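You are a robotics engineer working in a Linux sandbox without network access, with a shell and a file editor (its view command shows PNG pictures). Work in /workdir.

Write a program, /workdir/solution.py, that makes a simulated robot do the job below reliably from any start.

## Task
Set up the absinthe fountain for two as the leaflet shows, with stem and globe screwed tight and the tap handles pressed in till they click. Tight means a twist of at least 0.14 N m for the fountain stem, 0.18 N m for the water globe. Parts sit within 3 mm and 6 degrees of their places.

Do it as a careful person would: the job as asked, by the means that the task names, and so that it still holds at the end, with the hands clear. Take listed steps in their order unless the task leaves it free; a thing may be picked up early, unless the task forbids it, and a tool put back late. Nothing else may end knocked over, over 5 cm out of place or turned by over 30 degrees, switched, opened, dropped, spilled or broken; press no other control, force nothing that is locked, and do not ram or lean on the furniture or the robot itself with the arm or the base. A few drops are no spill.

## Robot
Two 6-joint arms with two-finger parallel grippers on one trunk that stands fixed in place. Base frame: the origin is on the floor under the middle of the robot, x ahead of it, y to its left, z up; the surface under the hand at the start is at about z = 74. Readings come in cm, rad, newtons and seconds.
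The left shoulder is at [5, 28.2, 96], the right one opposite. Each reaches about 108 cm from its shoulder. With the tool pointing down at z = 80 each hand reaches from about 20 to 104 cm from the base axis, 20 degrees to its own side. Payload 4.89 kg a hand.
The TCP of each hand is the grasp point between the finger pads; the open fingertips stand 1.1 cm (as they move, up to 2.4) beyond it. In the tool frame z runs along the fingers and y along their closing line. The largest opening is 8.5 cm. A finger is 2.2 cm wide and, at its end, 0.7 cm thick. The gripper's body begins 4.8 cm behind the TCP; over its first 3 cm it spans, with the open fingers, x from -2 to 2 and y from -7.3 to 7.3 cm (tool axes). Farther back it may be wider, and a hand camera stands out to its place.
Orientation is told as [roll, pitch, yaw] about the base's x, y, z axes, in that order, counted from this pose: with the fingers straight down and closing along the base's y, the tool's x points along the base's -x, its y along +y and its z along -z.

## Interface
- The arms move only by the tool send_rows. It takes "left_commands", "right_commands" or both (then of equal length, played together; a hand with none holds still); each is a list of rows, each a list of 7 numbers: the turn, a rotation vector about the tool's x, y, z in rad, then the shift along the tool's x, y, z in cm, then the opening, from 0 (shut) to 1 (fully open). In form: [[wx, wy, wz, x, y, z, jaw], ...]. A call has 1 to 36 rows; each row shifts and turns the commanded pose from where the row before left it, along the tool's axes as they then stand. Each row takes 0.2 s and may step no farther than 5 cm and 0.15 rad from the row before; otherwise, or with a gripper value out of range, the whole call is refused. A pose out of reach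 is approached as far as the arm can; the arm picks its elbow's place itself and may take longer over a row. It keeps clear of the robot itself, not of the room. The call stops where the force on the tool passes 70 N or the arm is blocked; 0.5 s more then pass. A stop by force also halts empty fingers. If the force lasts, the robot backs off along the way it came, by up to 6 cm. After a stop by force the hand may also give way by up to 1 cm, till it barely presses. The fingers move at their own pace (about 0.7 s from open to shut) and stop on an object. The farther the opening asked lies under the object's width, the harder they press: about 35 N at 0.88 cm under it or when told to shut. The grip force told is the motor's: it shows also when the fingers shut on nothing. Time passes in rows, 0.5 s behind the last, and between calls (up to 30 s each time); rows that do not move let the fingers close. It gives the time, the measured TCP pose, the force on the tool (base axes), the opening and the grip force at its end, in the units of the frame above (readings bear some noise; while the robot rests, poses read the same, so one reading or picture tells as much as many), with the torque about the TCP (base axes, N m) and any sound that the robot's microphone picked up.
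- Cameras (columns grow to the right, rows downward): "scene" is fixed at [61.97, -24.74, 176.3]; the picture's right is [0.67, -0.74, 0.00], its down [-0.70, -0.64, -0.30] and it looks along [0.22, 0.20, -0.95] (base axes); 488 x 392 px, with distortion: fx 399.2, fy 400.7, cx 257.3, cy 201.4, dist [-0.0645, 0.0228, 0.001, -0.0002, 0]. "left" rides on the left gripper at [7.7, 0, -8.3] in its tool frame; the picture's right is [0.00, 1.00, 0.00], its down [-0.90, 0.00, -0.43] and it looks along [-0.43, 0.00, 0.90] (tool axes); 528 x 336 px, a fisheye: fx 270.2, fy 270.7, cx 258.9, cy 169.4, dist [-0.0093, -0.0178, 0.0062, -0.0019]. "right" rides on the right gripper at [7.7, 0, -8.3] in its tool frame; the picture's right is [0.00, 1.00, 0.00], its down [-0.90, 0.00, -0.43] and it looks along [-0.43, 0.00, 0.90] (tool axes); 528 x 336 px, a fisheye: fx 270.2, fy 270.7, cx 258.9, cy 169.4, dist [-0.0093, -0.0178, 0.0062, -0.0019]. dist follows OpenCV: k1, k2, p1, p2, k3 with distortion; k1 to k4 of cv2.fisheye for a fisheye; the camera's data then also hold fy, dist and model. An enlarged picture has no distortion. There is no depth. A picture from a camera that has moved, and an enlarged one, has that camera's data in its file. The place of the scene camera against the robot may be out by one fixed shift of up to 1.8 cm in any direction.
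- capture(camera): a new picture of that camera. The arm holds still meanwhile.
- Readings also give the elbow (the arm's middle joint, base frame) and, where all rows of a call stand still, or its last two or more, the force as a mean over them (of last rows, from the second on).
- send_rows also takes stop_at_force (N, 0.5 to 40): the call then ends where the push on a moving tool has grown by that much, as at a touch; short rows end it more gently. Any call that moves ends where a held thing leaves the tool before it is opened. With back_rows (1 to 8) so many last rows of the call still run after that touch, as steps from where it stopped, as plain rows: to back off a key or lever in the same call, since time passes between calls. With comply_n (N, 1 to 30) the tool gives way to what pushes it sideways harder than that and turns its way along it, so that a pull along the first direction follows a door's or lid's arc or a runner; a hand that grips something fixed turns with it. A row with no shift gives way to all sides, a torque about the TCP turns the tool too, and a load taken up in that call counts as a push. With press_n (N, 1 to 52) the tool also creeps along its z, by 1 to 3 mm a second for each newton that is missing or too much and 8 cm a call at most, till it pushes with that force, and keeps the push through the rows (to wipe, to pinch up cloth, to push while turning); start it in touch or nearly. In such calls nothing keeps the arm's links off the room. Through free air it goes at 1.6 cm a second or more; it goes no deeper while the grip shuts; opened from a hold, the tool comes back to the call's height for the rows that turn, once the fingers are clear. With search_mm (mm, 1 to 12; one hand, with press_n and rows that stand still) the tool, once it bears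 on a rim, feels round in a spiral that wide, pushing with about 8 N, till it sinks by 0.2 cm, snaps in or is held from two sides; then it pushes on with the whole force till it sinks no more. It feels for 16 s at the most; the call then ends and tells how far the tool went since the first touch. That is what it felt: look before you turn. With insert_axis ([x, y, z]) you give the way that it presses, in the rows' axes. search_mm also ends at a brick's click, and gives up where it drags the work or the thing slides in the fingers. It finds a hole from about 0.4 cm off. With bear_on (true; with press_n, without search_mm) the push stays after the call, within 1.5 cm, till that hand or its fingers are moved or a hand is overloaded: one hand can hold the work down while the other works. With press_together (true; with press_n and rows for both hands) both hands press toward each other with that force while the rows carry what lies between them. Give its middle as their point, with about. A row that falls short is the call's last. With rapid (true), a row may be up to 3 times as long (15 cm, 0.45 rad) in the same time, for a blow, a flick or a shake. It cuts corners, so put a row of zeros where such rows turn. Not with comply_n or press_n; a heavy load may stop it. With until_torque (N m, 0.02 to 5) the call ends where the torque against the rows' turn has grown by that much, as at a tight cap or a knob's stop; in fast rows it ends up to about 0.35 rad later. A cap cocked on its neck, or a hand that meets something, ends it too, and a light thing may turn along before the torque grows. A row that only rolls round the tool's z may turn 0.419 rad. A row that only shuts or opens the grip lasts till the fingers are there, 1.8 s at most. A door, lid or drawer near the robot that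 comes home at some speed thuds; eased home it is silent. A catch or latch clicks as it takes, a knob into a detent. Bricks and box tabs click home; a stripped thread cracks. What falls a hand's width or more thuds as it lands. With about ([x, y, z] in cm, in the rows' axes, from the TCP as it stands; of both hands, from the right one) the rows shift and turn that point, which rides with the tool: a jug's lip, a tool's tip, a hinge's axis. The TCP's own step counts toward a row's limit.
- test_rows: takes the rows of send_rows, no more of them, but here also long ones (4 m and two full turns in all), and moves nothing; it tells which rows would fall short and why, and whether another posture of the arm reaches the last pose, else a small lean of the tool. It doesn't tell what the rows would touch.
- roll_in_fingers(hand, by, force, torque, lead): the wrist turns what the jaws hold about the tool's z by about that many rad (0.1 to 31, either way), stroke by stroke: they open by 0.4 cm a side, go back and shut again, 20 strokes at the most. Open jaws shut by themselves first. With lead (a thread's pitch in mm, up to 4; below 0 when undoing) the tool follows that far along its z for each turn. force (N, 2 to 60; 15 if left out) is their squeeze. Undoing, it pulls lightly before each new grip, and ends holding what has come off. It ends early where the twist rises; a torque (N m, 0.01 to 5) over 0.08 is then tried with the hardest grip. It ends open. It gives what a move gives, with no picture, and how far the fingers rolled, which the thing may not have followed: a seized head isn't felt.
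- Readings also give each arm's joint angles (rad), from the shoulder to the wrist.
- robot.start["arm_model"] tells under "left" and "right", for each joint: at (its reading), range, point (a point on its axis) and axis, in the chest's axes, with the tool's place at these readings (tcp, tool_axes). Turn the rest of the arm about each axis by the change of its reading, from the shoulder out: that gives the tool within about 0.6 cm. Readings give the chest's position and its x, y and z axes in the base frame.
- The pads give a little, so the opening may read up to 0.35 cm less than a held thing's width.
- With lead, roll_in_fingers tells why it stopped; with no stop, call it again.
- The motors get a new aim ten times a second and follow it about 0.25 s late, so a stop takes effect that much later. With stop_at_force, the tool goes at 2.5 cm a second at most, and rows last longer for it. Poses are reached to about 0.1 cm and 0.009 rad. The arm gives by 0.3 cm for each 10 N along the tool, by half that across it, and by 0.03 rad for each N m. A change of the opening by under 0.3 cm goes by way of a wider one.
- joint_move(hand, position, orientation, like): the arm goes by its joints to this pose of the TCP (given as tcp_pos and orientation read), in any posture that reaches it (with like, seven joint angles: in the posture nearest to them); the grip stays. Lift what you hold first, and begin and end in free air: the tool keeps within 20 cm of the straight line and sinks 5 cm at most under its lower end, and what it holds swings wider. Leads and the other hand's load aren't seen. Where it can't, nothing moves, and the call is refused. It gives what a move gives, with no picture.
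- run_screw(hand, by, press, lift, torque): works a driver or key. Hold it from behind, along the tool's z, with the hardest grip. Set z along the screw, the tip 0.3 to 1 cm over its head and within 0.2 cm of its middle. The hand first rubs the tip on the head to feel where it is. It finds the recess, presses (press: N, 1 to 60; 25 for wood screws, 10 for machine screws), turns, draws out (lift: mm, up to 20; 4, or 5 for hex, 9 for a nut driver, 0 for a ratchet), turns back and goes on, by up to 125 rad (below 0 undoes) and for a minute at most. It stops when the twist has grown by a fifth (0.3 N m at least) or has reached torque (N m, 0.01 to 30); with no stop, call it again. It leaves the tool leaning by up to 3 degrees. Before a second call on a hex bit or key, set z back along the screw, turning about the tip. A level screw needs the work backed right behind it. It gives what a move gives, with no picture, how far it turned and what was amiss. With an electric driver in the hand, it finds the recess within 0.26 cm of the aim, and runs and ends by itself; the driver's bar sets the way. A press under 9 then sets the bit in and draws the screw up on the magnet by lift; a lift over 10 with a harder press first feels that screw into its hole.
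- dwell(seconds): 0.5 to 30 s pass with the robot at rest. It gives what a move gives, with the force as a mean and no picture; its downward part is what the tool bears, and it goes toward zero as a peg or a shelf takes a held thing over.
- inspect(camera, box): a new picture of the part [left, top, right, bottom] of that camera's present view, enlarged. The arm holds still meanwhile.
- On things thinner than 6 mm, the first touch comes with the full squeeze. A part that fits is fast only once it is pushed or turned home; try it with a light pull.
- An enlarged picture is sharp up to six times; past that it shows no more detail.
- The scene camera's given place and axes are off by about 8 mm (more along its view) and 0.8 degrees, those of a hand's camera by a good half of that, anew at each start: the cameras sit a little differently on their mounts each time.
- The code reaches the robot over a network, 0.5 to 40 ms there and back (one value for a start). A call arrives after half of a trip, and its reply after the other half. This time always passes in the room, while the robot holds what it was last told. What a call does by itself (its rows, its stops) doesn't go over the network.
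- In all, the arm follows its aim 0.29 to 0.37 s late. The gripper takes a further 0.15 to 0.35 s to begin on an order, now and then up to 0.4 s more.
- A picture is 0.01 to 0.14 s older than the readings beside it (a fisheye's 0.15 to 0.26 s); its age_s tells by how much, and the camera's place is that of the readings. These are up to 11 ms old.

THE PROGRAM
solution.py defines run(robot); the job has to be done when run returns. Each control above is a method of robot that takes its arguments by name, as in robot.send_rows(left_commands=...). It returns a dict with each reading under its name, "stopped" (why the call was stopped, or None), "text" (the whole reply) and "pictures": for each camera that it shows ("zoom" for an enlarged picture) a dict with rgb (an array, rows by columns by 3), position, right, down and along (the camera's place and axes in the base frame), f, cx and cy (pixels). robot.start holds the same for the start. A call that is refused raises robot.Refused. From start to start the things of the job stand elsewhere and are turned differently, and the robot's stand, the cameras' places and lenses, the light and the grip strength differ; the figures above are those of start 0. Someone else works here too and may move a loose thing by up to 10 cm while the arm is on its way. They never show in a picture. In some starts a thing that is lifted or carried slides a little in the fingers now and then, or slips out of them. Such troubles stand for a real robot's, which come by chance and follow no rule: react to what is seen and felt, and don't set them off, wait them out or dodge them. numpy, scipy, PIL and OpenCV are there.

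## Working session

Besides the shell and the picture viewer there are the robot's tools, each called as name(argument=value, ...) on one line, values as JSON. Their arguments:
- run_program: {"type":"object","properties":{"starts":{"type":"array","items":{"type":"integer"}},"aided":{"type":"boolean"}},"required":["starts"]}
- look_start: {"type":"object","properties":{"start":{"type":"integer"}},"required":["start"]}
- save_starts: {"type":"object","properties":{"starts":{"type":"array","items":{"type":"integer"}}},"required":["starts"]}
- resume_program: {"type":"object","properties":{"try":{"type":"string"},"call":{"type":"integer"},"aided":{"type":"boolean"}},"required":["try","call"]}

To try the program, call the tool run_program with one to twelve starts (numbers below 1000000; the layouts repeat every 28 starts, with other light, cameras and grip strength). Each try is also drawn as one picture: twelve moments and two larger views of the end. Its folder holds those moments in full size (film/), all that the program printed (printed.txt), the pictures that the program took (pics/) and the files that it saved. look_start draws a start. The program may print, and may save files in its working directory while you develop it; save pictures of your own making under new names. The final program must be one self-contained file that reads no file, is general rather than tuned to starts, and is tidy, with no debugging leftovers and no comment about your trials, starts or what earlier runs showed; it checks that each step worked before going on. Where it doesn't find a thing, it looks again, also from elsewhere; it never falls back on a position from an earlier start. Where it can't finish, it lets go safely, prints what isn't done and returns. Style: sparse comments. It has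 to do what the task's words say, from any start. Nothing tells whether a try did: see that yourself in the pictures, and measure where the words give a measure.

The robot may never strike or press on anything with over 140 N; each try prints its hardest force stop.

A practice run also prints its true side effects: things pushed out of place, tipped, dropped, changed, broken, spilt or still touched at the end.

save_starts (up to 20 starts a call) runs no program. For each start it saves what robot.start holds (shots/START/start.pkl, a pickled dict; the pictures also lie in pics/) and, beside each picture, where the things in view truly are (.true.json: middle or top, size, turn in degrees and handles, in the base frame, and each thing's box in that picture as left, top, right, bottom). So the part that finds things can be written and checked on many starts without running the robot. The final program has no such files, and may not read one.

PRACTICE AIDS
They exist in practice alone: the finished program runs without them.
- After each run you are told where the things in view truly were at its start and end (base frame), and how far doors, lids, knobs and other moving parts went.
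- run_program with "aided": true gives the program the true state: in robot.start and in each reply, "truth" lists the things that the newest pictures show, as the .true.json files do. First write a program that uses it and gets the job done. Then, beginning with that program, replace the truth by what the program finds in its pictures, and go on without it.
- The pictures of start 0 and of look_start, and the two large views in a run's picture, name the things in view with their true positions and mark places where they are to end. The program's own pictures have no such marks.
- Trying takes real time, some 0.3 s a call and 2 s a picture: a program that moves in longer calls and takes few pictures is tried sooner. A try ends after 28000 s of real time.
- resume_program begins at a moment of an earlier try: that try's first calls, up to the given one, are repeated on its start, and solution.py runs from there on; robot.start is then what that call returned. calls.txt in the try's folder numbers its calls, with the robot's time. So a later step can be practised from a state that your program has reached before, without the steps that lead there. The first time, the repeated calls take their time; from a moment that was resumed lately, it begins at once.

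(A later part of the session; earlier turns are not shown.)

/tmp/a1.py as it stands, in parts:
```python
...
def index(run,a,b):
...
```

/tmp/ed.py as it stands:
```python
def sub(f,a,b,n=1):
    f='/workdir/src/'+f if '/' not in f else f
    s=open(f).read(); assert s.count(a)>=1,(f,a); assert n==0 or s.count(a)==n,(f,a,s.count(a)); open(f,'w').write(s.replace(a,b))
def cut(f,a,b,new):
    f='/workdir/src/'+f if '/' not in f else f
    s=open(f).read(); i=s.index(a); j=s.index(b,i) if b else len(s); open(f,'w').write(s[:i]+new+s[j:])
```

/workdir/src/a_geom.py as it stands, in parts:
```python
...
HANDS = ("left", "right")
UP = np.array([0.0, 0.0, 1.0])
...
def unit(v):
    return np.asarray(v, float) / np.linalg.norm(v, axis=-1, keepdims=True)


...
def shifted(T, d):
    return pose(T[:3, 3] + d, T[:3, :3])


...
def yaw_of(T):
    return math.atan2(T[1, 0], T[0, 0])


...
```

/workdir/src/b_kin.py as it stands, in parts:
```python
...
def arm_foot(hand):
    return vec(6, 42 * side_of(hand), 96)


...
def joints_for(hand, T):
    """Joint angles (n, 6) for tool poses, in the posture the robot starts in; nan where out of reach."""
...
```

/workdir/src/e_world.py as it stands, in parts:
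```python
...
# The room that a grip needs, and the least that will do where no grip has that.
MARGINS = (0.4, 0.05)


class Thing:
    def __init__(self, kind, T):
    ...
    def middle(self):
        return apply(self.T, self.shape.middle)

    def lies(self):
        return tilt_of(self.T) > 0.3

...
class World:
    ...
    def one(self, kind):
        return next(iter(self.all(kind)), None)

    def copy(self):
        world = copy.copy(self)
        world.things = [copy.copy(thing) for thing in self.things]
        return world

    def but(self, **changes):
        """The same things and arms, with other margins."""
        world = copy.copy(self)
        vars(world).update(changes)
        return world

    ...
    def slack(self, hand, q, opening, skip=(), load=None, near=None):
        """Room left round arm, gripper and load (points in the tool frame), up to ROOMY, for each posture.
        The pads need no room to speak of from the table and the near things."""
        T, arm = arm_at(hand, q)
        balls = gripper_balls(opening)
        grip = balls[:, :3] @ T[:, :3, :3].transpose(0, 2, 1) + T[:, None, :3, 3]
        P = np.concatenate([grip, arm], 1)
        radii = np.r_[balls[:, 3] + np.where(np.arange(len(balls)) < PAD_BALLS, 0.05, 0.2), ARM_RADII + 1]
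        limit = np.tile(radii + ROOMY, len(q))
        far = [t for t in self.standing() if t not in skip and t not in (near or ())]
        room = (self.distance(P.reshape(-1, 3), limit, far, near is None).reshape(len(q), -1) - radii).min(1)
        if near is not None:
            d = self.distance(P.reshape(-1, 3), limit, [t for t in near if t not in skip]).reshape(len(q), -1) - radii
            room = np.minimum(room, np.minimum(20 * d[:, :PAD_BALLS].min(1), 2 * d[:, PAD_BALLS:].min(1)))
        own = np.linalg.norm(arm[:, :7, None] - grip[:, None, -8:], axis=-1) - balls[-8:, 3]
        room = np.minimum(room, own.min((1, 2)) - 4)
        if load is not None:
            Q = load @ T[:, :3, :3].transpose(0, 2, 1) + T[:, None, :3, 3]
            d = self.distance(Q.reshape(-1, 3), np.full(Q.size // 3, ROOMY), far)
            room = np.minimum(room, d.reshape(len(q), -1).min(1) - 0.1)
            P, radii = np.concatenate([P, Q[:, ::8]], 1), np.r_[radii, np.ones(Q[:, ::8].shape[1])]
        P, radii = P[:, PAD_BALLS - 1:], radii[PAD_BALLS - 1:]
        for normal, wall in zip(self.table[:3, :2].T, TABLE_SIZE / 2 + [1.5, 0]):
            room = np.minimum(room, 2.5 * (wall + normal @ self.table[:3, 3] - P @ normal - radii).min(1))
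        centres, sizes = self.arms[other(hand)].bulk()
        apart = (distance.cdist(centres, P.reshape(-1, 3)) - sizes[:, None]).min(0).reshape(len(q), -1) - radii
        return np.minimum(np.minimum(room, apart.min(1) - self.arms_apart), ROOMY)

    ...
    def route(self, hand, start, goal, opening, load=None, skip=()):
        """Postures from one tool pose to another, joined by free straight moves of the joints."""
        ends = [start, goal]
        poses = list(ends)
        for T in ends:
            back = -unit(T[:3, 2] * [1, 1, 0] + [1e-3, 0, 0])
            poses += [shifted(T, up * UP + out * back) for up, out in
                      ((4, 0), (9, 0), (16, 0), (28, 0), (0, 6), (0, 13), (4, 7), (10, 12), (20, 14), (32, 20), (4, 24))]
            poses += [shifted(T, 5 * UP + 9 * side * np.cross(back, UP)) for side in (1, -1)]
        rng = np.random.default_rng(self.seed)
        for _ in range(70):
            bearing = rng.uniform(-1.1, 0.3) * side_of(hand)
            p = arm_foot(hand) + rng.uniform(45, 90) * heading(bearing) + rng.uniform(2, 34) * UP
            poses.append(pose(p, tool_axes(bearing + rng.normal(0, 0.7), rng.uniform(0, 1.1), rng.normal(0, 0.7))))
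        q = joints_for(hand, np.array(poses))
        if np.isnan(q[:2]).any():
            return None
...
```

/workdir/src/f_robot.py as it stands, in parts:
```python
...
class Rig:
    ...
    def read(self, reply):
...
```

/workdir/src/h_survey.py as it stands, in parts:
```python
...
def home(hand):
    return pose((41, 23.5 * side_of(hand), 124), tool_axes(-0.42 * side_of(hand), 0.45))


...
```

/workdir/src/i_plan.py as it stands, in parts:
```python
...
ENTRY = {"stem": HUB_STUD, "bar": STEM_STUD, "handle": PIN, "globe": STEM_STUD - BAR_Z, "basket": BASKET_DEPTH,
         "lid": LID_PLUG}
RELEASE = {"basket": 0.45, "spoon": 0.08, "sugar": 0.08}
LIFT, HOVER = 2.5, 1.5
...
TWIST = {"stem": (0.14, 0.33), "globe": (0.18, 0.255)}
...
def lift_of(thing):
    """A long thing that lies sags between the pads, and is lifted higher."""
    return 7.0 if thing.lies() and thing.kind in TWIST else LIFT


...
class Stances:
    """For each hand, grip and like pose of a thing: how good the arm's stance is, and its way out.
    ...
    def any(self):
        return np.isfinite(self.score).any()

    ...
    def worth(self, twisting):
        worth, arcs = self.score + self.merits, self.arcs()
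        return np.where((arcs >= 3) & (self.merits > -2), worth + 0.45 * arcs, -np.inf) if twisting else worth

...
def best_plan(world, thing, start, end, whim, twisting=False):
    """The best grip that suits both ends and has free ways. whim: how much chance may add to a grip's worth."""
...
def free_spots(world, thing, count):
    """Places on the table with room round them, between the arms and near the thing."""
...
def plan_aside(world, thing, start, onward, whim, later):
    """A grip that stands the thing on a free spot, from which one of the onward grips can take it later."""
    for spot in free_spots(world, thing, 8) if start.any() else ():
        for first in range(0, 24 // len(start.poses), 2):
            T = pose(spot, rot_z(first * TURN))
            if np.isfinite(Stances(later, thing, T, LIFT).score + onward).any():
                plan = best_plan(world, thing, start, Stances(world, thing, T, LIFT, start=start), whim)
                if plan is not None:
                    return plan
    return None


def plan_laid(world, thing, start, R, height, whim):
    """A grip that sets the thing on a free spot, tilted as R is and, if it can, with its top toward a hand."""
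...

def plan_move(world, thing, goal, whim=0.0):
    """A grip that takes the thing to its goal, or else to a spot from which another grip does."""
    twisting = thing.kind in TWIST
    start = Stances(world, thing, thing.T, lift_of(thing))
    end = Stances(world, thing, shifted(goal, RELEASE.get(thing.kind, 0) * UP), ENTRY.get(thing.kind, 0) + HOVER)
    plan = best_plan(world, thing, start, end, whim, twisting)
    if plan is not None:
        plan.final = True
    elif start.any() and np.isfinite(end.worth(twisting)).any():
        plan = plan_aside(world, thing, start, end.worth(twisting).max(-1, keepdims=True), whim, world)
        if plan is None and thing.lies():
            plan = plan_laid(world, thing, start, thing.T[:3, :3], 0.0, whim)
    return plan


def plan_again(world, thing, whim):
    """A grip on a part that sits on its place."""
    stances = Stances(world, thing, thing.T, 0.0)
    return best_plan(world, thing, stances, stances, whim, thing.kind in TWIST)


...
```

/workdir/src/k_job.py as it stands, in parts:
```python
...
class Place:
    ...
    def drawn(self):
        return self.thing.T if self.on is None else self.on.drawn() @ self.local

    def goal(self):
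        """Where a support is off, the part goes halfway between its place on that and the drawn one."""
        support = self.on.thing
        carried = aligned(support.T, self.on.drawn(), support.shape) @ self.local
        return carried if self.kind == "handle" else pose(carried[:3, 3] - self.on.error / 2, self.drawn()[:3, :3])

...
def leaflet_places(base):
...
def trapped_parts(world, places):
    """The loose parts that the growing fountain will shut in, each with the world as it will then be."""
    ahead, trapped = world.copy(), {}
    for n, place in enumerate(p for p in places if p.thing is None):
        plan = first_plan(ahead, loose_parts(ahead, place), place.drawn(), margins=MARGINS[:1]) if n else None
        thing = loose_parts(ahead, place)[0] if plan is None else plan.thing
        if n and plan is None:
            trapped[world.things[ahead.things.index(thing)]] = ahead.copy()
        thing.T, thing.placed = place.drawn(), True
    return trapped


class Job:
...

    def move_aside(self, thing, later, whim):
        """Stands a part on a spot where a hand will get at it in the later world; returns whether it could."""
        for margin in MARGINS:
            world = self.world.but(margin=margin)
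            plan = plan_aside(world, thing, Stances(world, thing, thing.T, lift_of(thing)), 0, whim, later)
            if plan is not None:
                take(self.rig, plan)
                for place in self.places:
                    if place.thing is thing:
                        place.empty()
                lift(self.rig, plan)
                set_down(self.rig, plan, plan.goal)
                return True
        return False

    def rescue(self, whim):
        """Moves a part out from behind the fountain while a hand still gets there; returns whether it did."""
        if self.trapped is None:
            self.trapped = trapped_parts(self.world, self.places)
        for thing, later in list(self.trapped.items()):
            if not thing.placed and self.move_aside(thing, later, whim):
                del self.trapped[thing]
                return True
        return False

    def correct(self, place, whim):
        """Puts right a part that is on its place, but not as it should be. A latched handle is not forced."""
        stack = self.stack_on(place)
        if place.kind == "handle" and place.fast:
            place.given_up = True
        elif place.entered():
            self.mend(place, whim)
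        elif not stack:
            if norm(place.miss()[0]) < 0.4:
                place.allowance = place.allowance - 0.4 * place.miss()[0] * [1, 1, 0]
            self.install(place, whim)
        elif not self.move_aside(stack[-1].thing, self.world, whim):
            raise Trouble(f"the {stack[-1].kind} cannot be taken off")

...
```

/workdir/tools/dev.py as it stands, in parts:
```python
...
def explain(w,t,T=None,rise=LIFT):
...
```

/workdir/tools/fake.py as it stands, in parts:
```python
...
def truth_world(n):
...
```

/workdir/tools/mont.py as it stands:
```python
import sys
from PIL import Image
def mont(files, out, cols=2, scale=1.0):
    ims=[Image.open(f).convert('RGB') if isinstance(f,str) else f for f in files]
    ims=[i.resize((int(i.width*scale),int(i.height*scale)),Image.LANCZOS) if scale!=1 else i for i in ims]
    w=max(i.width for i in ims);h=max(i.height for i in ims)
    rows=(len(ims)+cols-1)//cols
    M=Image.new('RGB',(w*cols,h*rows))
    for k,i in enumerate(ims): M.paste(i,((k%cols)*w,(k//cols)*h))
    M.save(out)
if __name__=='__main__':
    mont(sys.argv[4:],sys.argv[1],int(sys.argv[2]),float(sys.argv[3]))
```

```bash
cd /workdir; export OMP_NUM_THREADS=1; cat > /tmp/e4.py <<'E'
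exec(open('/tmp/ed.py').read())
sub('e_world.py','''            room = np.minimum(room, 2.5 * (wall + normal @ self.table[:3, 3] - P @ normal - radii).min(1))
''','''            wall = max(wall + normal @ self.table[:3, 3], normal @ arm_foot(hand) + 9.5)
            room = np.minimum(room, 2.5 * (wall - P @ normal - radii).min(1))
''')
sub('e_world.py','''for T in ends:
            back = -unit(T[:3, 2] * [1, 1, 0] + [1e-3, 0, 0])
            poses += [shifted(T, up * UP + out * back) for up, out in
                      ((4, 0), (9, 0), (16, 0), (28, 0), (0, 6), (0, 13), (4, 7), (10, 12), (20, 14), (32, 20), (4, 24))]
''','''for T in ends:
            back = -unit(T[:3, 2] * [1, 1, 0] + [1e-3, 0, 0])
            poses += [shifted(T, up * UP + out * back) for up, out in RETREATS]
''')
sub('e_world.py','''MARGINS = (0.4, 0.05)
''','''MARGINS = (0.4, 0.05)
# Ways up and back from the ends of a route.
RETREATS = (4, 0), (9, 0), (16, 0), (28, 0), (0, 6), (0, 13), (4, 7), (10, 12), (20, 14), (32, 20), (4, 24)
''')
E
python /tmp/e4.py; (timeout 1700 python tools/fake.py 104 108 114 204 208 214 206 209 216 306 309 316 100 107 110 112 115 117 118 119 > /tmp/fa.txt 2>&1 &) ; timeout 570 python tools/fake.py 201 202 203 211 213 308 311 406 409 408 > /tmp/fb.txt 2>&1; cat /tmp/fa.txt /tmp/fb.txt | cut -c1-260
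```

```text
  base [88. -6.] 177
== 104
  HIT table vantage
  HIT table vantage
  HIT table vantage
  HIT table vantage
  HIT table vantage
At the stem: the stem was not between the fingers as planned
  HIT table vantage
  HIT table vantage
  HIT table vantage
  HIT table vantage
  HIT table vantage
At the stem: the stem was not between the fingers as planned
  HIT table take
  HIT table take
  HIT table vantage
  HIT table vantage
  HIT table vantage
  HIT table vantage
  HIT table vantage
At the stem: the stem was not between the fingers as planned
  HIT table take
  HIT table take
  HIT table take
  HIT table set_down
  HIT table set_down
  HIT table set_down
  HIT table set_down
  HIT table set_down
Not done: stem, bar, handle, handle, globe, basket, lid, glass, glass, spoon, spoon, sugar, sugar
  gla:L46> spo:R38fh2> sug:R22> ste:R45rough> gla:R54f> spo:R38fh2> sug:R22f> ste:R45rough> gla:L22f> spo:L38fh3> sug:L22f> ste:R45rough> gla:R70> spo:R22fh2>
  sim 714s calls 209 pics 108 cpu 91s {'plan_move': 43, 'trapped_parts': 41, 'vantage': 8, 'set_down': 9} OFF ['stem', 'bar', 'handle', 'handle', 'globe', 'basket', 'lid', 'glass', 'glass', 'spoon', 'spoon', 'sugar', 'sugar']
  base [72. -8.] -178
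== 108
At the globe: the globe cannot be taken to its place as it was seen
At the globe: the globe cannot be taken to its place as it was seen
At the globe: the globe cannot be taken to its place as it was seen
At the globe: the globe cannot be taken to its place as it was seen
At the globe: the globe cannot be taken to its place as it was seen
At the globe: the globe cannot be taken to its place as it was seen
At the globe: the globe cannot be taken to its place as it was seen
At the globe: the globe cannot be taken to its place as it was seen
At the globe: the globe cannot be taken to its place as it was seen
At the globe: the globe cannot be taken to its place as it was seen
At the globe: the globe cannot be taken to its place as it was seen
At the globe: the globe cannot be taken to its place as it was seen
At the globe: the globe cannot be taken to its place as it was seen
At the globe: the globe cannot be taken to its place as it was seen
Not done: globe, basket, lid, glass, glass, spoon, spoon, sugar, sugar
  ste:R38 a135 bar:L30 han:L22 han:L38h1
  sim 869s calls 238 pics 182 cpu 168s {'plan_move': 149, 'trapped_parts': 134, 'vantage': 10, 'search': 14} OFF ['globe', 'basket', 'lid', 'glass', 'glass', 'spoon', 'spoon', 'sugar', 'sugar']
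  base [76. -9.] 172
== 114
The fountain is set up.
  ste:R38 a135 bar:L12 han:L22 han:L22 glo:R38 a135 bas:L22 lid:L22 gla:R46f gla:L46 spo:L38 spo:L38 sug:L52f sug:R48
  sim 934s calls 310 pics 183 cpu 46s {'plan_move': 24, 'trapped_parts': 11, 'put': 10} OK 
  base [83. -5.] -176
== 204
The fountain is set up.
  sug:R12> ste:R54 a90 bar:L30 han:L30 han:L38 glo:R22 a120 bas:R22 lid:L30f gla:L54 gla:L46 spo:L46 spo:L38 sug:L30> sug:L56f sug:L48
  sim 1110s calls 370 pics 197 cpu 49s {'plan_move': 22, 'trapped_parts': 9, 'put': 11} OK 
  base [ 75. -10.] -176
== 208
  base [92. 13.] 101
== 201
The fountain is set up.
  ste:L38 a135 bar:L38 han:L38 han:L22 glo:L46 a120 bas:L30 lid:L30 gla:L54 gla:R54 spo:L38h1 spo:L38h1 sug:L56f sug:L44
  sim 982s calls 318 pics 183 cpu 41s {'plan_move': 20, 'trapped_parts': 11, 'put': 8} OK 
  base [88.  6.] -89
== 202
The fountain is set up.
  ste:L38 a135 bar:L38 han:L38 han:L22 glo:L46 a135 bas:L22 lid:R38 gla:R46 gla:L54 spo:R38 spo:R38 sug:R44 sug:R56f
  sim 955s calls 310 pics 183 cpu 53s {'plan_move': 25, 'trapped_parts': 11, 'put': 13} OK 
  base [85. -3.] -88
== 203
The fountain is set up.
  ste:L38 a135 bar:R38 han:R22 han:L22 glo:L46 a120 bas:R22 lid:R22 gla:R46 gla:R46 spo:R38 spo:R38 sug:R44 sug:L44
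  sim 959s calls 317 pics 183 cpu 45s {'plan_move': 22, 'trapped_parts': 9, 'put': 11} OK 
  base [78. 10.] -143
== 211
The fountain is set up.
  ste:L38 a135 bar:L30 han:L22 han:L22 glo:L46 a135 bas:L22 lid:L22 gla:L46 gla:L46 spo:L38 spo:L38 sug:L56f sug:L44
  sim 939s calls 309 pics 183 cpu 50s {'plan_move': 26, 'trapped_parts': 12, 'put': 11} OK 
  base [87.  7.] 96
== 213
The fountain is set up.
  ste:L38 a135 bar:L30f han:L30 han:L22 glo:L38 a120 bas:L22 lid:L30 gla:L54 gla:R54 spo:L38h1 spo:L38h1 sug:R40 sug:L44
  sim 963s calls 318 pics 183 cpu 45s {'plan_move': 20, 'trapped_parts': 8, 'put': 10} OK 
  base [ 73. -10.] 179
== 308
The fountain is set up.
  ste:R38 a135 glo:R54> bar:L38 han:L22 han:L22 glo:R38 a135 bas:L22 lid:L22 gla:R46 gla:L46 spo:L38 spo:L30 sug:L56f sug:L48
  sim 987s calls 324 pics 190 cpu 48s {'plan_move': 24, 'trapped_parts': 12, 'put': 10} OK 
  base [75. 13.] -144
== 311
The fountain is set up.
  ste:L38 a135 bar:L38 han:L22 han:L22 glo:L38 a135 bas:L22 lid:L22 gla:L46 gla:L46 spo:L38 spo:L38 sug:L52f sug:L44
  sim 943s calls 309 pics 183 cpu 44s {'plan_move': 23, 'trapped_parts': 11, 'put': 9} OK 
  base [96.  2.] 86
== 406
The fountain is set up.
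  sug:R30> ste:L46 a105 bar:R46 han:L38h1 han:R54f glo:L62 a90 bas:L46 lid:L46 gla:L46 gla:R46 spo:L38h1 spo:L38h1 sug:L52 sug:R48
  sim 1056s calls 357 pics 190 cpu 44s {'plan_move': 22, 'trapped_parts': 14, 'put': 8} OK 
  base [92.  7.] -70
== 409
The fountain is set up.
  ste:L38 a120 bar:L38 han:L46 han:L22f glo:L54 a120 bas:L30 lid:L38 gla:R46 gla:R54 spo:R38 spo:R38 sug:L52f sug:L44
  sim 980s calls 324 pics 183 cpu 37s {'plan_move': 15, 'trapped_parts': 7, 'put': 9} OK 
  base [ 71. -11.] -178
== 408
The fountain is set up.
  ste:R38 a135 bar:L38 han:L22 han:L30 glo:R46 a135 bas:L22 lid:L22 gla:R46 gla:L46 spo:L38 spo:R30 sug:L56f sug:L48
  sim 953s calls 311 pics 183 cpu 47s {'plan_move': 24, 'trapped_parts': 12, 'put': 10} OK 
```

```bash
cd /workdir; export OMP_NUM_THREADS=1; cat > /tmp/f104.py <<'E'
import sys; sys.argv=['x']
exec(open('/workdir/tools/fake.py').read())
for n in (104,108,208):
    w=truth_world(n); print(n,w.table[:3,3],math.degrees(yaw_of(w.table)))
    for h in HANDS: print(h,why(w,h,home(h),8.5,[]),w.slack(h,joints_for(h,home(h)),8.5))
    for t in w.things: print('   ',t.kind,t.middle().round(1))
E
timeout 200 python /tmp/f104.py
```

```text
  base [88. -6.] 177
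104 [ 92.693 -14.463  74.   ] -92.14623173037998
left (2.5, '~all', -1) [2.5]
right (1.6, '~all', -1) [1.552]
    base [87.8 -6.2 76.6]
    bar [95.6  9.4 75.1]
    basket [76.3  6.  75.9]
    lid [ 73.5 -18.5  76. ]
    glass [ 64.3 -11.4  79.3]
    spoon [65.4 15.4 75.3]
    sugar [ 87.1 -19.1  74.8]
    glass [49.4 -7.6 79.3]
    spoon [64.   8.7 75.3]
    sugar [ 80.4 -20.   74.8]
    stem [108.4  -9.5  84.3]
    handle [99.6 15.4 75.9]
    handle [90.6 16.2 75.9]
    globe [105.8 -28.7  80.7]
    spoon rest [64.5 12.1 74.6]
    leaflet [ 77.1 -35.4  87.2]
  base [72. -8.] -178
108 [ 82.78  -14.942  74.   ] -90.8558116679275
left (2.5, '~all', -1) [2.5]
right (2.5, '~all', -1) [2.5]
    base [72.4 -8.2 76.6]
    bar [81.9  4.6 75.1]
    basket [68.2 15.  75.9]
    lid [68.9  4.  76. ]
    glass [37.6  4.5 79.3]
    spoon [49.1 10.  75.3]
    sugar [ 42.  -10.8  74.8]
    glass [ 49.8 -14.9  79.3]
    spoon [49.7  3.2 75.3]
    sugar [63.1  9.3 74.8]
    stem [ 99.7 -10.7  84.3]
    handle [87.2 13.  75.9]
    handle [95.3 15.7 75.9]
    globe [108.3  -7.   80.7]
    spoon rest [49.2  6.6 74.6]
    leaflet [ 61.  -35.5  87.3]
  base [ 75. -10.] -176
208 [ 83.271 -14.545  74.   ] -89.72652542480223
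left (2.5, '~all', -1) [2.5]
right (2.5, '~all', -1) [2.5]
    base [ 74.9 -10.4  76.6]
    bar [85.4  6.6 75.1]
    basket [71.2 14.8 75.9]
    lid [68.   0.7 76. ]
    glass [35.3  3.2 79.3]
    spoon [49.2  9.7 75.3]
    sugar [43.6 -9.4 74.8]
    glass [ 51.5 -12.   79.3]
    spoon [49.9  2.9 75.3]
    sugar [61.  10.5 74.8]
    stem [100.1 -10.   84.3]
    handle [88.9 15.1 75.9]
    handle [96.2 13.8 75.9]
    globe [108.6  -6.1  80.7]
    spoon rest [49.3  6.3 74.6]
    leaflet [ 61.9 -35.5  87.3]
```

```bash
cd /workdir; export OMP_NUM_THREADS=1; tail -n +60 /tmp/fa.txt | cut -c1-230 | grep -v "^At the globe\|The fountain"; cat > /tmp/f108.py <<'E'
import sys; sys.argv=['x']
exec(open('/workdir/tools/fake.py').read())
for n in (8,108,208):
    w=truth_world(n); P=leaflet_places(w.one('base')); g=w.one('globe')
    explain(w,g)
    w.one('stem').T=P[0].drawn(); explain(w,g)
w=truth_world(104); explain(w,w.one('stem'))
w=truth_world(4); explain(w,w.one('stem'))
E
timeout 200 python /tmp/f108.py
```

```text
  sug:R12> ste:R54 a90 bar:L30 han:L30 han:L38 glo:R22 a120 bas:R22 lid:L30f gla:L54 gla:L46 spo:L46 spo:L38 sug:L30> sug:L56f sug:L48
  sim 1110s calls 370 pics 197 cpu 49s {'plan_move': 22, 'trapped_parts': 9, 'put': 11} OK 
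  base [ 75. -10.] -176
== 208
globe [106.4  -7.7  80.7] axis [0. 0. 1.] ok [0 0]
   left 
   right  46:stem63=-0.7 46f:leaflet88=-1.0 54:stem63=-1.5 54f:stem68=-1.8 62:stem63=-1.9 62f:leaflet73=-2.8 70:stem63=-2.1 78:leaflet88=-3.4
globe [106.4  -7.7  80.7] axis [0. 0. 1.] ok [0 3]
   left 
   right  46:leaflet88=2.4 46f:leaflet88=-1.0 54:stem83=1.5 54f:leaflet88=-1.0 62:stem83=1.3 62f:leaflet73=-2.8 70:leaflet88=0.7 78:leaflet88=-3.4
  base [72. -8.] -178
globe [108.3  -7.   80.7] axis [0. 0. 1.] ok [0 0]
   left 
   right  54:stem68=-2.4 62:leaflet88=-2.7
globe [108.3  -7.   80.7] axis [0. 0. 1.] ok [0 0]
   left 
   right  54:leaflet88=-2.2 62:leaflet88=-2.7
  base [ 75. -10.] -176
globe [108.6  -6.1  80.7] axis [0. 0. 1.] ok [0 0]
   left 
   right 
globe [108.6  -6.1  80.7] axis [0. 0. 1.] ok [0 0]
   left 
   right 
  base [88. -6.] 177
stem [108.4  -9.5  84.3] axis [0. 0. 1.] ok [0 0]
   left 
   right  54:leaflet79=-0.4 62:leaflet78=-1.3 70:leaflet78=-2.8
stem [106.5 -10.5  84.3] axis [0. 0. 1.] ok [0 7]
   left 
   right  38:leaflet79=2.2 46:~all-1=2.5 46f:leaflet80=0.2 54:~all-1=2.5 54f:leaflet80=-2.4 62:~all-1=2.5 62f:leaflet80=-8.3 70:base83=2.3 70f:leaflet72=-9.3 78:base83=-0.8 86:leaflet80=-6.6
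```

```bash
cd /workdir; export OMP_NUM_THREADS=1; pkill -f fake.py; cat > /tmp/e5.py <<'E'
exec(open('/tmp/ed.py').read())
cut('i_plan.py','def plan_move(','def plan_again','''def arrivals(world, thing, goal):
    """The stances at the thing's place, and how good each hand and grip is there."""
    end = Stances(world, thing, shifted(goal, RELEASE.get(thing.kind, 0) * UP), ENTRY.get(thing.kind, 0) + HOVER)
    return end, end.worth(thing.kind in TWIST).max(-1, keepdims=True)


def plan_move(world, thing, goal, whim=0.0):
    """A grip that takes the thing to its goal, or else to a spot from which another grip does."""
    start, (end, onward) = Stances(world, thing, thing.T, lift_of(thing)), arrivals(world, thing, goal)
    plan = best_plan(world, thing, start, end, whim, thing.kind in TWIST)
    if plan is not None:
        plan.final = True
    elif np.isfinite(onward).any():
        plan = plan_aside(world, thing, start, onward, whim, world)
        if plan is None and thing.lies():
            plan = plan_laid(world, thing, start, thing.T[:3, :3], 0.0, whim)
    return plan


''')
sub('i_plan.py','for spot in free_spots(world, thing, 8) if start.any() else ():','for spot in free_spots(world, thing, 8) if start.any() and np.isfinite(onward).any() else ():')
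sub('k_job.py','''each with the world as it will then be."""''','''each with the world as it will then be and its goal."""''')
sub('k_job.py','''index(thing)]] = ahead.copy()''','''index(thing)]] = ahead.copy(), place.drawn()''')
sub('k_job.py','''    def move_aside(self, thing, later, whim):
        """Stands a part on a spot where a hand will get at it in the later world; returns whether it could."""
        for margin in MARGINS:
            world = self.world.but(margin=margin)
            plan = plan_aside(world, thing, Stances(world, thing, thing.T, lift_of(thing)), 0, whim, later)
''','''    def move_aside(self, thing, whim, later, goal=None):
        """Stands a part on a spot where a hand will get at it in the later world; returns whether it could."""
        for margin in MARGINS:
            world, later = self.world.but(margin=margin), later.but(margin=margin)
            onward = 0 if goal is None else arrivals(later, thing, goal)[1]
            plan = plan_aside(world, thing, Stances(world, thing, thing.T, lift_of(thing)), onward, whim, later)
''')
sub('k_job.py','''        for thing, later in list(self.trapped.items()):
            if not thing.placed and self.move_aside(thing, later, whim):''','''        for thing, (later, goal) in list(self.trapped.items()):
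            if not thing.placed and self.move_aside(thing, whim, later, goal):''')
sub('k_job.py','self.move_aside(stack[-1].thing, self.world, whim)','self.move_aside(stack[-1].thing, whim, self.world)')
E
python /tmp/e5.py; awk 'length>120{print FILENAME": "FNR": "length}' src/*.py; (timeout 560 python tools/fake.py 0 1 2 3 4 5 6 7 8 9 > /tmp/fa.txt 2>&1 &) ; timeout 570 python tools/fake.py 10 11 12 13 14 15 16 17 18 19 > /tmp/fb.txt 2>&1; sleep 15; cat /tmp/fa.txt /tmp/fb.txt | cut -c1-260 | grep -v "The fountain"
```

```text
src/c_cam.py: 92: 121
== 0
  ste:L38 a135 bar:L38 han:R22 han:L22 glo:L78 a90 bas:L46 lid:R22 gla:R46 gla:L46 spo:R38 spo:R38 sug:R44 sug:R56f
  sim 991s calls 334 pics 183 cpu 47s {'plan_move': 24, 'trapped_parts': 12, 'put': 10} OK 
== 1
  ste:L38 a135 bar:L38 han:L30 han:L22 glo:L46 a135 bas:L22 lid:L22 gla:L46 gla:R62 spo:L38h1 spo:L38h1 sug:R56f sug:L40
  sim 955s calls 309 pics 183 cpu 42s {'plan_move': 19, 'trapped_parts': 8, 'put': 11} OK 
== 2
  lid:L38> ste:L38 a135 bar:L38 han:L38 han:L22 glo:L46 a135 bas:L22 lid:L30 gla:R46 gla:L54 spo:R38 spo:R38 sug:R44 sug:R56f
  sim 999s calls 323 pics 190 cpu 50s {'plan_move': 22, 'trapped_parts': 9, 'put': 12} OK 
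== 3
  ste:L38 a135 bar:R38 han:R22 han:L22 glo:L54 a135 bas:R22 lid:R22 gla:R46 gla:R46 spo:R38 spo:R38 sug:R44 sug:L44
  sim 950s calls 311 pics 183 cpu 60s {'plan_move': 31, 'trapped_parts': 14, 'put': 15, 'screw': 5} OK 
== 4
  sug:R12f> sug:R22f> ste:R38 a135 bar:L30 han:L38 han:L22 glo:R38 a135 bas:R22 lid:L30 gla:L62 gla:L46 spo:L46 spo:L38 sug:L56f sug:L48
  sim 1028s calls 337 pics 197 cpu 52s {'plan_move': 22, 'trapped_parts': 9, 'put': 11, 'screw': 5} OK 
== 5
  sug:R30> ste:L38 a135 bar:L38 han:L38h1 han:L30 glo:L38 a135 bas:L22 lid:L22 gla:L54 gla:L46 spo:R38 spo:R38 sug:L44 sug:R44
  sim 989s calls 323 pics 190 cpu 57s {'plan_move': 27, 'trapped_parts': 12, 'put': 13, 'screw': 6} OK 
== 6
  sug:R30f> ste:L54 a120 bar:R46 han:L38h1 han:L38h1 glo:L54 a90 bas:L46 lid:L46 gla:L46 gla:R46 spo:L38h1 spo:L38h1 sug:L52 sug:R44
  sim 1045s calls 354 pics 190 cpu 53s {'plan_move': 25, 'trapped_parts': 17, 'put': 8, 'screw': 5} OK 
== 7
  ste:L38 a135 bar:L38 han:R22 han:L22 glo:L38 a120 bas:L22 lid:R22 gla:L54 gla:L54 spo:R38 spo:R38 sug:R40 sug:R56f
  sim 973s calls 319 pics 183 cpu 51s {'plan_move': 24, 'trapped_parts': 10, 'put': 12} OK 
== 8
  ste:R38 a135 glo:R46> bar:L30 han:L22 han:L30 glo:R30 a135 bas:L22 lid:L22 gla:R46 gla:L46 spo:L38 spo:R30 sug:L52f sug:L48
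  sim 970s calls 323 pics 190 cpu 58s {'plan_move': 29, 'trapped_parts': 15, 'put': 11} OK 
== 9
  ste:L38 a120 bar:L38 han:L54f han:L30f glo:L62 a120 bas:L38 lid:L38 gla:R46 gla:R46> gla:L46 spo:R38 spo:R46 sug:L52f sug:L44
  sim 1033s calls 339 pics 190 cpu 46s {'plan_move': 21, 'trapped_parts': 10, 'put': 9} OK 
== 10
  ste:L38 a135 bar:L38 han:R22 han:L22 glo:L103h1> glo:R38 a135 bas:L22 lid:L46 gla:R46f gla:R46 spo:R38 spo:R38 sug:R44 sug:R56f
  sim 999s calls 323 pics 190 cpu 49s {'plan_move': 29, 'trapped_parts': 13, 'put': 8} OK 
== 11
  ste:L38 a135 bar:L38 han:L22 han:L22 glo:L46 a135 bas:L22 lid:L22 gla:L46 gla:L46 spo:L38 spo:L38 sug:L52f sug:R44
  sim 955s calls 311 pics 183 cpu 52s {'plan_move': 28, 'trapped_parts': 14, 'put': 11} OK 
== 12
  ste:L38 a135 bar:L38 han:R22 han:L22f glo:L38 a120 bas:L22 lid:L30 gla:R46f gla:R46 spo:R38 spo:R38 sug:R36 sug:R56f
  sim 964s calls 317 pics 183 cpu 55s {'plan_move': 30, 'trapped_parts': 15, 'put': 13} OK 
== 13
  ste:L38 a135 bar:L38f han:L30 han:R30 glo:L46 a135 bas:L22 lid:L30 gla:L46 gla:R46 spo:L38h1 spo:L38h1 sug:L44 sug:R44
  sim 957s calls 309 pics 183 cpu 45s {'plan_move': 22, 'trapped_parts': 11, 'put': 9} OK 
== 14
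  ste:R38 a135 bar:L38 han:L30 han:L30 glo:R30 a135 bas:L22 lid:L22 gla:L46 gla:L46 spo:L38 spo:L30 sug:L56f sug:L48
  sim 938s calls 310 pics 183 cpu 55s {'plan_move': 25, 'trapped_parts': 11, 'put': 11} OK 
== 15
  sug:R30> ste:L38 a135 bar:R30f han:R22 han:L22 glo:L38 a120 bas:L22 lid:R22 gla:R46 gla:R46 spo:R38 spo:R38 sug:R44 sug:R56f
  sim 1005s calls 332 pics 190 cpu 50s {'plan_move': 23, 'trapped_parts': 10, 'put': 12} OK 
== 16
  ste:L38 a135 bar:L30 han:L30 han:L46f glo:L54 a135 bas:R46 lid:L30 gla:L54 gla:R46 spo:L38h1 spo:L38h1 sug:L44 sug:R44
  sim 956s calls 309 pics 183 cpu 45s {'plan_move': 19, 'trapped_parts': 9, 'put': 12, 'screw': 5} OK 
== 17
  sug:R30> ste:L38 a135 bar:L38 han:L30 han:L22 glo:L103h1> glo:L38 a135 bas:L22 lid:L22 gla:L46 gla:R54 spo:R38 spo:R38 sug:R44 sug:L44
  sim 1051s calls 339 pics 197 cpu 69s {'plan_move': 36, 'trapped_parts': 17, 'put': 12, 'screw': 5} OK 
== 18
  ste:R38 a135 bar:L38 han:L38 han:R22 glo:L54 a120 bas:R30 lid:R30 gla:L46 gla:R46 spo:R38 spo:R38 sug:R56f sug:R44
  sim 976s calls 319 pics 183 cpu 54s {'plan_move': 27, 'trapped_parts': 14, 'put': 12} OK 
== 19
  ste:L38 a135 bar:L38 han:R22 han:L22 glo:L38 a135 bas:L22 lid:R22 gla:L54 gla:R46 spo:R38 spo:R38 sug:R44 sug:L48
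  sim 937s calls 308 pics 183 cpu 50s {'plan_move': 24, 'trapped_parts': 11, 'put': 11} OK 
```

```bash
cd /workdir; export OMP_NUM_THREADS=1; pgrep -fa "fake.py|sv2.py"; (timeout 400 python tools/sv2.py stem,globe,handle 017_start6 017_start8 017_start1 017_start2 016_start9 > /tmp/sa.txt 2>&1 &); timeout 400 python tools/sv2.py stem,globe,handle 017_start11 017_start19 013_start10 013_start17 013_start4 > /tmp/sb.txt 2>&1; sleep 5; cat /tmp/sa.txt /tmp/sb.txt; cat src/a_geom.py src/c_cam.py
```

```text
017_start6 10 stem 0.41 0.29 0.15x 0.13x globe 0.51 0.43x 0.35x 0.30x 0.28x 0.22x handle 0.46 0.44 0.20x 0.10x
017_start8 10 stem 0.57 0.19x 0.17x 0.13x globe 0.51 0.39x 0.31x 0.27x 0.25x 0.24x handle 0.53 0.43 0.20x 0.19x
017_start1 10 stem 0.49 0.21x 0.12x 0.11x globe 0.45 0.39x 0.32x 0.29x 0.28x 0.23x handle 0.50 0.46 0.17x
017_start2 10 stem 0.61 0.20x 0.18x 0.15x globe 0.52 0.40x 0.33x 0.33x 0.31x 0.26x handle 0.53 0.41 0.20x 0.10x
016_start9 10 stem 0.57 0.17x 0.16x 0.15x globe 0.54 0.37x 0.33x 0.30x 0.28x 0.24x handle 0.47 0.45 0.18x 0.12x
017_start11 10 stem 0.55 0.46 0.37 0.11x globe 0.58 0.41x 0.31x 0.28x 0.28x 0.26x handle 0.53 0.45 0.14x 0.12x
017_start19 10 stem 0.56 0.12x 0.12x globe 0.47 0.24x 0.23x 0.21x 0.18x 0.16x handle 0.51 0.42 0.23x 0.12x
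013_start10 10 stem 0.53 0.23x 0.16x 0.15x globe 0.46 0.34 0.30 0.30 0.25x 0.24x handle 0.55 0.50 0.18x 0.13x
013_start17 10 stem 0.59 0.21x 0.18x 0.16x globe 0.48 0.37 0.30 0.26x 0.25x 0.23x handle 0.46 0.44 0.16x 0.14x
013_start4 10 stem 0.62 0.10x globe 0.56 0.45x 0.35x 0.30x 0.30x 0.27x handle 0.50 0.50 0.17x 0.15x
"""Sets up the absinthe fountain for two. Lengths are in cm, poses are 4x4 matrices in the base frame."""
import collections
import contextlib
import copy
import functools
import itertools
import math
import re

import cv2
import numpy as np
from scipy import ndimage, optimize
from scipy.sparse import csgraph
from scipy.spatial import distance
from scipy.spatial.transform import Rotation

HANDS = ("left", "right")
UP = np.array([0.0, 0.0, 1.0])
TOOL_DOWN = np.diag([-1.0, 1.0, -1.0])
rad = math.radians


class Trouble(Exception):
    """A step did not work out."""


class Missing(Trouble):
    """A thing is nowhere to be seen."""


class Lost(Trouble):
    """A thing is not where it was taken to be."""

    def __init__(self, thing, how):
        super().__init__(f"the {thing.kind} {how}")
        self.thing = thing


# ---------------------------------------------------------------- poses

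def vec(*a):
    return np.array(a, float)


def norm(v):
    return float(np.linalg.norm(v))


def unit(v):
    return np.asarray(v, float) / np.linalg.norm(v, axis=-1, keepdims=True)


def wrap(a, period=2 * math.pi):
    return (a + period / 2) % period - period / 2


def rot(w):
    return cv2.Rodrigues(np.asarray(w, float))[0]


def rot_z(a):
    c, s = math.cos(a), math.sin(a)
    return np.array([[c, -s, 0], [s, c, 0], [0, 0, 1.0]])


def rotvec(R):
    return Rotation.from_matrix(R).as_rotvec()


def pose(p=(0, 0, 0), R=None):
    T = np.eye(4)
    T[:3, 3] = p
    if R is not None:
        T[:3, :3] = R
    return T


def inv(T):
    return pose(-T[:3, :3].T @ T[:3, 3], T[:3, :3].T)


def apply(T, P):
    return np.asarray(P, float) @ T[:3, :3].T + T[:3, 3]


def shifted(T, d):
    return pose(T[:3, 3] + d, T[:3, :3])


def turned(T, w, centre):
    """T turned by the rotation vector w about a point."""
    R = rot(w)
    return pose(centre + R @ (T[:3, 3] - centre), R @ T[:3, :3])


def yaw_of(T):
    return math.atan2(T[1, 0], T[0, 0])


def angle_between(A, B):
    return norm(rotvec(A[:3, :3].T @ B[:3, :3]))


def tilt_of(T):
    return math.acos(np.clip(T[2, 2], -1, 1))


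def heading(a):
    return vec(math.cos(a), math.sin(a), 0)


def tool_axes(azimuth, pitch, roll=0.0):
    """Fingers lean from straight down toward the azimuth by pitch; at roll 0 the camera trails below."""
    return rot_z(azimuth) @ rot([0, -pitch, 0]) @ TOOL_DOWN @ rot_z(roll)


def between(A, B, step, turn):
    """Poses on the straight way from A (left out) to B."""
    d = B[:3, 3] - A[:3, 3]
    w = rotvec(A[:3, :3].T @ B[:3, :3])
    n = max(1, math.ceil(norm(d) / step), math.ceil(norm(w) / turn))
    return [pose(A[:3, 3] + d * k / n, A[:3, :3] @ rot(w * k / n)) for k in range(1, n + 1)]


def tool_pose(reply, hand):
    R = Rotation.from_euler("xyz", reply[hand + "_orientation"]).as_matrix()
    return pose(reply[hand + "_tcp_pos"], R @ TOOL_DOWN)


# ---------------------------------------------------------------- cameras

MOUNT = pose((7.7, 0, -8.35), rot([-0.3487, -0.3492, 1.5424]))
LEVELS = 10000
FLOORS = ("base", "board")


class View:
    """A picture with its lens and the camera's pose (x right, y down, z along)."""

    def __init__(self, picture, camera, tool=None):
        self.rgb = np.ascontiguousarray(picture["rgb"])
        self.camera, self.tool, self.opening = camera, tool, FULL_OPENING
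        self.f = vec(picture["f"], picture.get("fy") or picture["f"])
        self.c = vec(picture["cx"], picture["cy"]) - 0.5
        self.model = picture.get("model")
        self.dist = picture.get("dist")
        axes = np.column_stack([picture["right"], picture["down"], picture["along"]])
        self.told = pose(picture["position"], Rotation.from_matrix(axes).as_matrix())
        self.T = self.told
        self.size = vec(self.rgb.shape[1], self.rgb.shape[0])
        self.others, self.layers, self.hidden = [], {}, None

    def lens(self, Q):
        if self.model == "fisheye":
            r = np.maximum(np.hypot(Q[..., 0], Q[..., 1]), 1e-9)
            t = np.arctan2(r, Q[..., 2])
            t2 = np.minimum(t * t, 1.7)
            k = self.dist
            xy = Q[..., :2] * (t * (1 + t2 * (k[0] + t2 * (k[1] + t2 * (k[2] + t2 * k[3])))) / r)[..., None]
        else:
            xy = Q[..., :2] / np.maximum(Q[..., 2:], 1e-3)
            if self.model == "radial":
                k1, k2, p1, p2, k3 = self.dist
                x, y = xy[..., 0], xy[..., 1]
                r2 = np.minimum(x * x + y * y, 1.0)
                g = 1 + r2 * (k1 + r2 * (k2 + r2 * k3))
                xy = np.stack([x * g + 2 * p1 * x * y + p2 * (r2 + 2 * x * x),
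                               y * g + 2 * p2 * x * y + p1 * (r2 + 2 * y * y)], -1)
        return xy * self.f + self.c

    def project(self, P, T=None):
        T = self.T if T is None else T
        return self.lens((np.asarray(P, float) - T[:3, 3]) @ T[:3, :3])

    def rays(self, uv):
        uv = np.asarray(uv, float)
        guess = (uv - self.c) / self.f
        for _ in range(8):
            if self.model == "fisheye":
                t = np.maximum(np.linalg.norm(guess, axis=-1, keepdims=True), 1e-9)
                Q = np.concatenate([guess / t * np.sin(t), np.cos(t)], -1)
            else:
                Q = np.concatenate([guess, np.ones_like(guess[..., :1])], -1)
            guess = guess + (uv - self.lens(Q)) / self.f
        return unit(Q) @ self.T[:3, :3].T

    def on_plane(self, uv, z):
        d = self.rays(uv)
        return self.T[:3, 3] + d * ((z - self.T[2, 3]) / np.minimum(d[..., 2:], -1e-6))

    def inside(self, uv, margin=0):
        return ((uv >= margin) & (uv <= self.size - 1 - margin)).all(-1)

    def scale(self, P):
        """Pixels to the cm at a point."""
        return self.f[0] / norm(P - self.T[:3, 3])

    def layer(self, make, *args):
        if (make, args) not in self.layers:
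            self.layers[make, args] = make(self, *args)
        return self.layers[make, args]

    def pixels(self, uv, depth=250):
        """Flat pixel numbers, and whether the room shows there up to that depth."""
        u, v = (np.clip(uv[..., k] + 0.5, 0, self.size[k] - 1).astype(np.int32) for k in (0, 1))
        at = v * self.rgb.shape[1] + u
        return at, self.sight().ravel()[at] >= np.minimum(depth, 250)

    def sight(self):
        return self.layer(open_sight) if self.hidden is None else self.hidden

    def without(self, things):
        """The same picture, in which nothing is looked for where these things show, but on the faces of floors."""
        mask, eye = np.zeros(self.rgb.shape[:2], np.uint8), self.T[:3, 3]
        for thing in things:
            skins = thing.shape.skins
            if thing.kind in FLOORS:
                P, D = thing.shape.edges(apply(inv(thing.T), eye), 1.0)
                skins = [skin for skin in skins[1:] if np.ptp(skin[:, 2]) > 0.3] + [*np.stack([P - D / 2, P + D / 2], 1)]
            for P in (apply(thing.T, skin) for skin in skins):
                P = P[unit(P - eye) @ self.T[:3, 2] > 0.3]
                if len(P):
                    cv2.fillConvexPoly(mask, cv2.convexHull(self.project(P).round().astype(np.int32)), 1)
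        view = copy.copy(self)
        view.hidden = np.minimum(self.layer(open_sight), 255 - 50 * cv2.dilate(mask, np.ones((3, 3), np.uint8)))
        view.layers = {key: layer for key, layer in self.layers.items() if key[0] is not edge_maps}
        return view


def open_sight(view):
    """For each pixel: how far the sight goes before it meets the robot itself."""
    free = np.full(view.rgb.shape[:2], 255, np.uint8)
    eye, around = view.T[:3, 3], ring(1, 0, 0.4)[0] @ view.T[:3, :3].T
    parts = [(norm(balls[:, :3].mean(0) - eye) - 0.5, balls) for balls in view.others]
    if view.tool is not None:
        parts += [(0, balls) for balls in gripper_parts(view.tool, view.opening)[:-7]]
    for depth, balls in sorted(parts, key=lambda part: -part[0]):
        if (unit(balls[:, :3] - eye) @ view.T[:3, 2]).min() > 0.3:
            rim = view.project((balls[:, None, :3] + balls[:, 3, None, None] * around).reshape(-1, 3))
            cv2.fillConvexPoly(free, cv2.convexHull(rim.round().astype(np.int32)), int(depth))
    if view.model == "fisheye":
        y, x = np.indices(free.shape)
        free[np.hypot(x - view.c[0], y - view.c[1]) > view.f[0]] = 0
    free[:2] = free[-2:] = free[:, :2] = free[:, -2:] = 0
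    return free


def smooth(view, blur):
    """The logarithm of the colours, in steps of 1 / LEVELS."""
    return (LEVELS * cv2.GaussianBlur(np.log(view.rgb.astype(np.float32) + 25), (0, 0), blur)).astype(np.uint16)


def table_blue(view):
    L = smooth(view, 1.0) / LEVELS
    blue = L[..., 2] - L[..., 0]
    return (blue > 0.14) & (L[..., 1] - L[..., 0] < 0.62 * blue)


def slopes(view):
    """Strength and direction of the edges."""
    L = smooth(view, 1.0).astype(np.float32) / LEVELS
    gx, gy = cv2.Sobel(L, -1, 1, 0) / 8, cv2.Sobel(L, -1, 0, 1) / 8
    c, s = (gx * gx - gy * gy).mean(2), 2 * (gx * gy).mean(2)
    return np.array([np.hypot(c, s) ** 0.5, np.arctan2(s, c) / 2], np.float16)


def edge_maps(view, slop):
    """For eight directions: how clearly such an edge passes within slop pixels, less the clutter there."""
    strength, angle = view.layer(slopes).astype(np.float32)
    y, x = np.indices(strength.shape, np.float32)
    dx, dy = np.cos(angle), np.sin(angle)
    beside = np.maximum(*(cv2.remap(strength, x + k * dx, y + k * dy, cv2.INTER_LINEAR) for k in (-1, 1)))
    crest = np.clip((strength - 0.008) / 0.04, 0, 1) * (strength >= 0.97 * beside) * (view.sight() > 250)
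    disc = cv2.getStructuringElement(cv2.MORPH_ELLIPSE, (2 * slop + 1,) * 2)
    maps = np.stack([cv2.GaussianBlur(cv2.dilate(crest * np.maximum(np.cos(2 * angle - k * math.pi / 4), 0) ** 2, disc),
                                      (0, 0), 0.5 + 0.3 * slop) for k in range(8)], -1)
    return (100 * (maps - 0.6 * maps.mean(-1, keepdims=True))).astype(np.int8).reshape(-1, 8)


def bare_table(view, slop):
    """Pixels that plainly show the table, and nothing else within slop pixels."""
    bare = view.layer(table_blue) & (view.layer(slopes)[0] < 0.035)
    return cv2.erode(bare.astype(np.uint8), np.ones((2 * slop + 1,) * 2, np.uint8)).astype(bool).ravel()
```

```bash
cd /workdir; cat src/*.py > /tmp/clean.py; python - <<'E'
import ast,re,collections
s=open('/tmp/clean.py').read(); t=ast.parse(s)
used=collections.Counter()
for n in ast.walk(t):
    if isinstance(n,ast.Name) and isinstance(n.ctx,ast.Load): used[n.id]+=1
    if isinstance(n,ast.Attribute) and isinstance(n.ctx,ast.Load): used[n.attr]+=1
for n in ast.walk(t):
    if isinstance(n,(ast.FunctionDef,ast.ClassDef)) and not n.name.startswith('__') and not used[n.name]: print('unused def',n.name,n.lineno)
    if isinstance(n,ast.Name) and isinstance(n.ctx,ast.Store) and not used[n.id] and n.id!='_': print('unused name',n.id,n.lineno)
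    if isinstance(n,ast.Attribute) and isinstance(n.ctx,ast.Store) and not used[n.attr]: print('unused attr',n.attr,n.lineno)
    if isinstance(n,(ast.Import,ast.ImportFrom)):
        for a in n.names:
            if not used[a.asname or a.name]: print('unused import',a.name)
    if isinstance(n,ast.FunctionDef):
        names={m.id for m in ast.walk(n) if isinstance(m,ast.Name) and isinstance(m.ctx,ast.Load)}
        for a in n.args.args:
            if a.arg not in names and a.arg!='self': print('unused arg',n.name,a.arg)
        for m in ast.walk(n):
            if isinstance(m,ast.Name) and isinstance(m.ctx,ast.Store) and m.id not in names and m.id!='_': print('unused local',n.name,m.id)
E
grep -n "\.rays(\|on_plane\|\.inside(\|project(.*, .*T)" src/*.py tools/dev.py tools/fake.py tools/ex5.py | cut -c1-140; grep -n "View(" src/*.py; python -m pyflakes /tmp/clean.py 2>&1 | head
```

```text
unused import ndimage
unused import optimize
unused def run 2433
unused def on_plane 293
unused def inside 297
unused arg edges eye
src/c_cam.py:60:    def on_plane(self, uv, z):
src/c_cam.py:61:        d = self.rays(uv)
src/f_robot.py:112:        view = View(picture, camera)
python3.13: No module named pyflakes
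```

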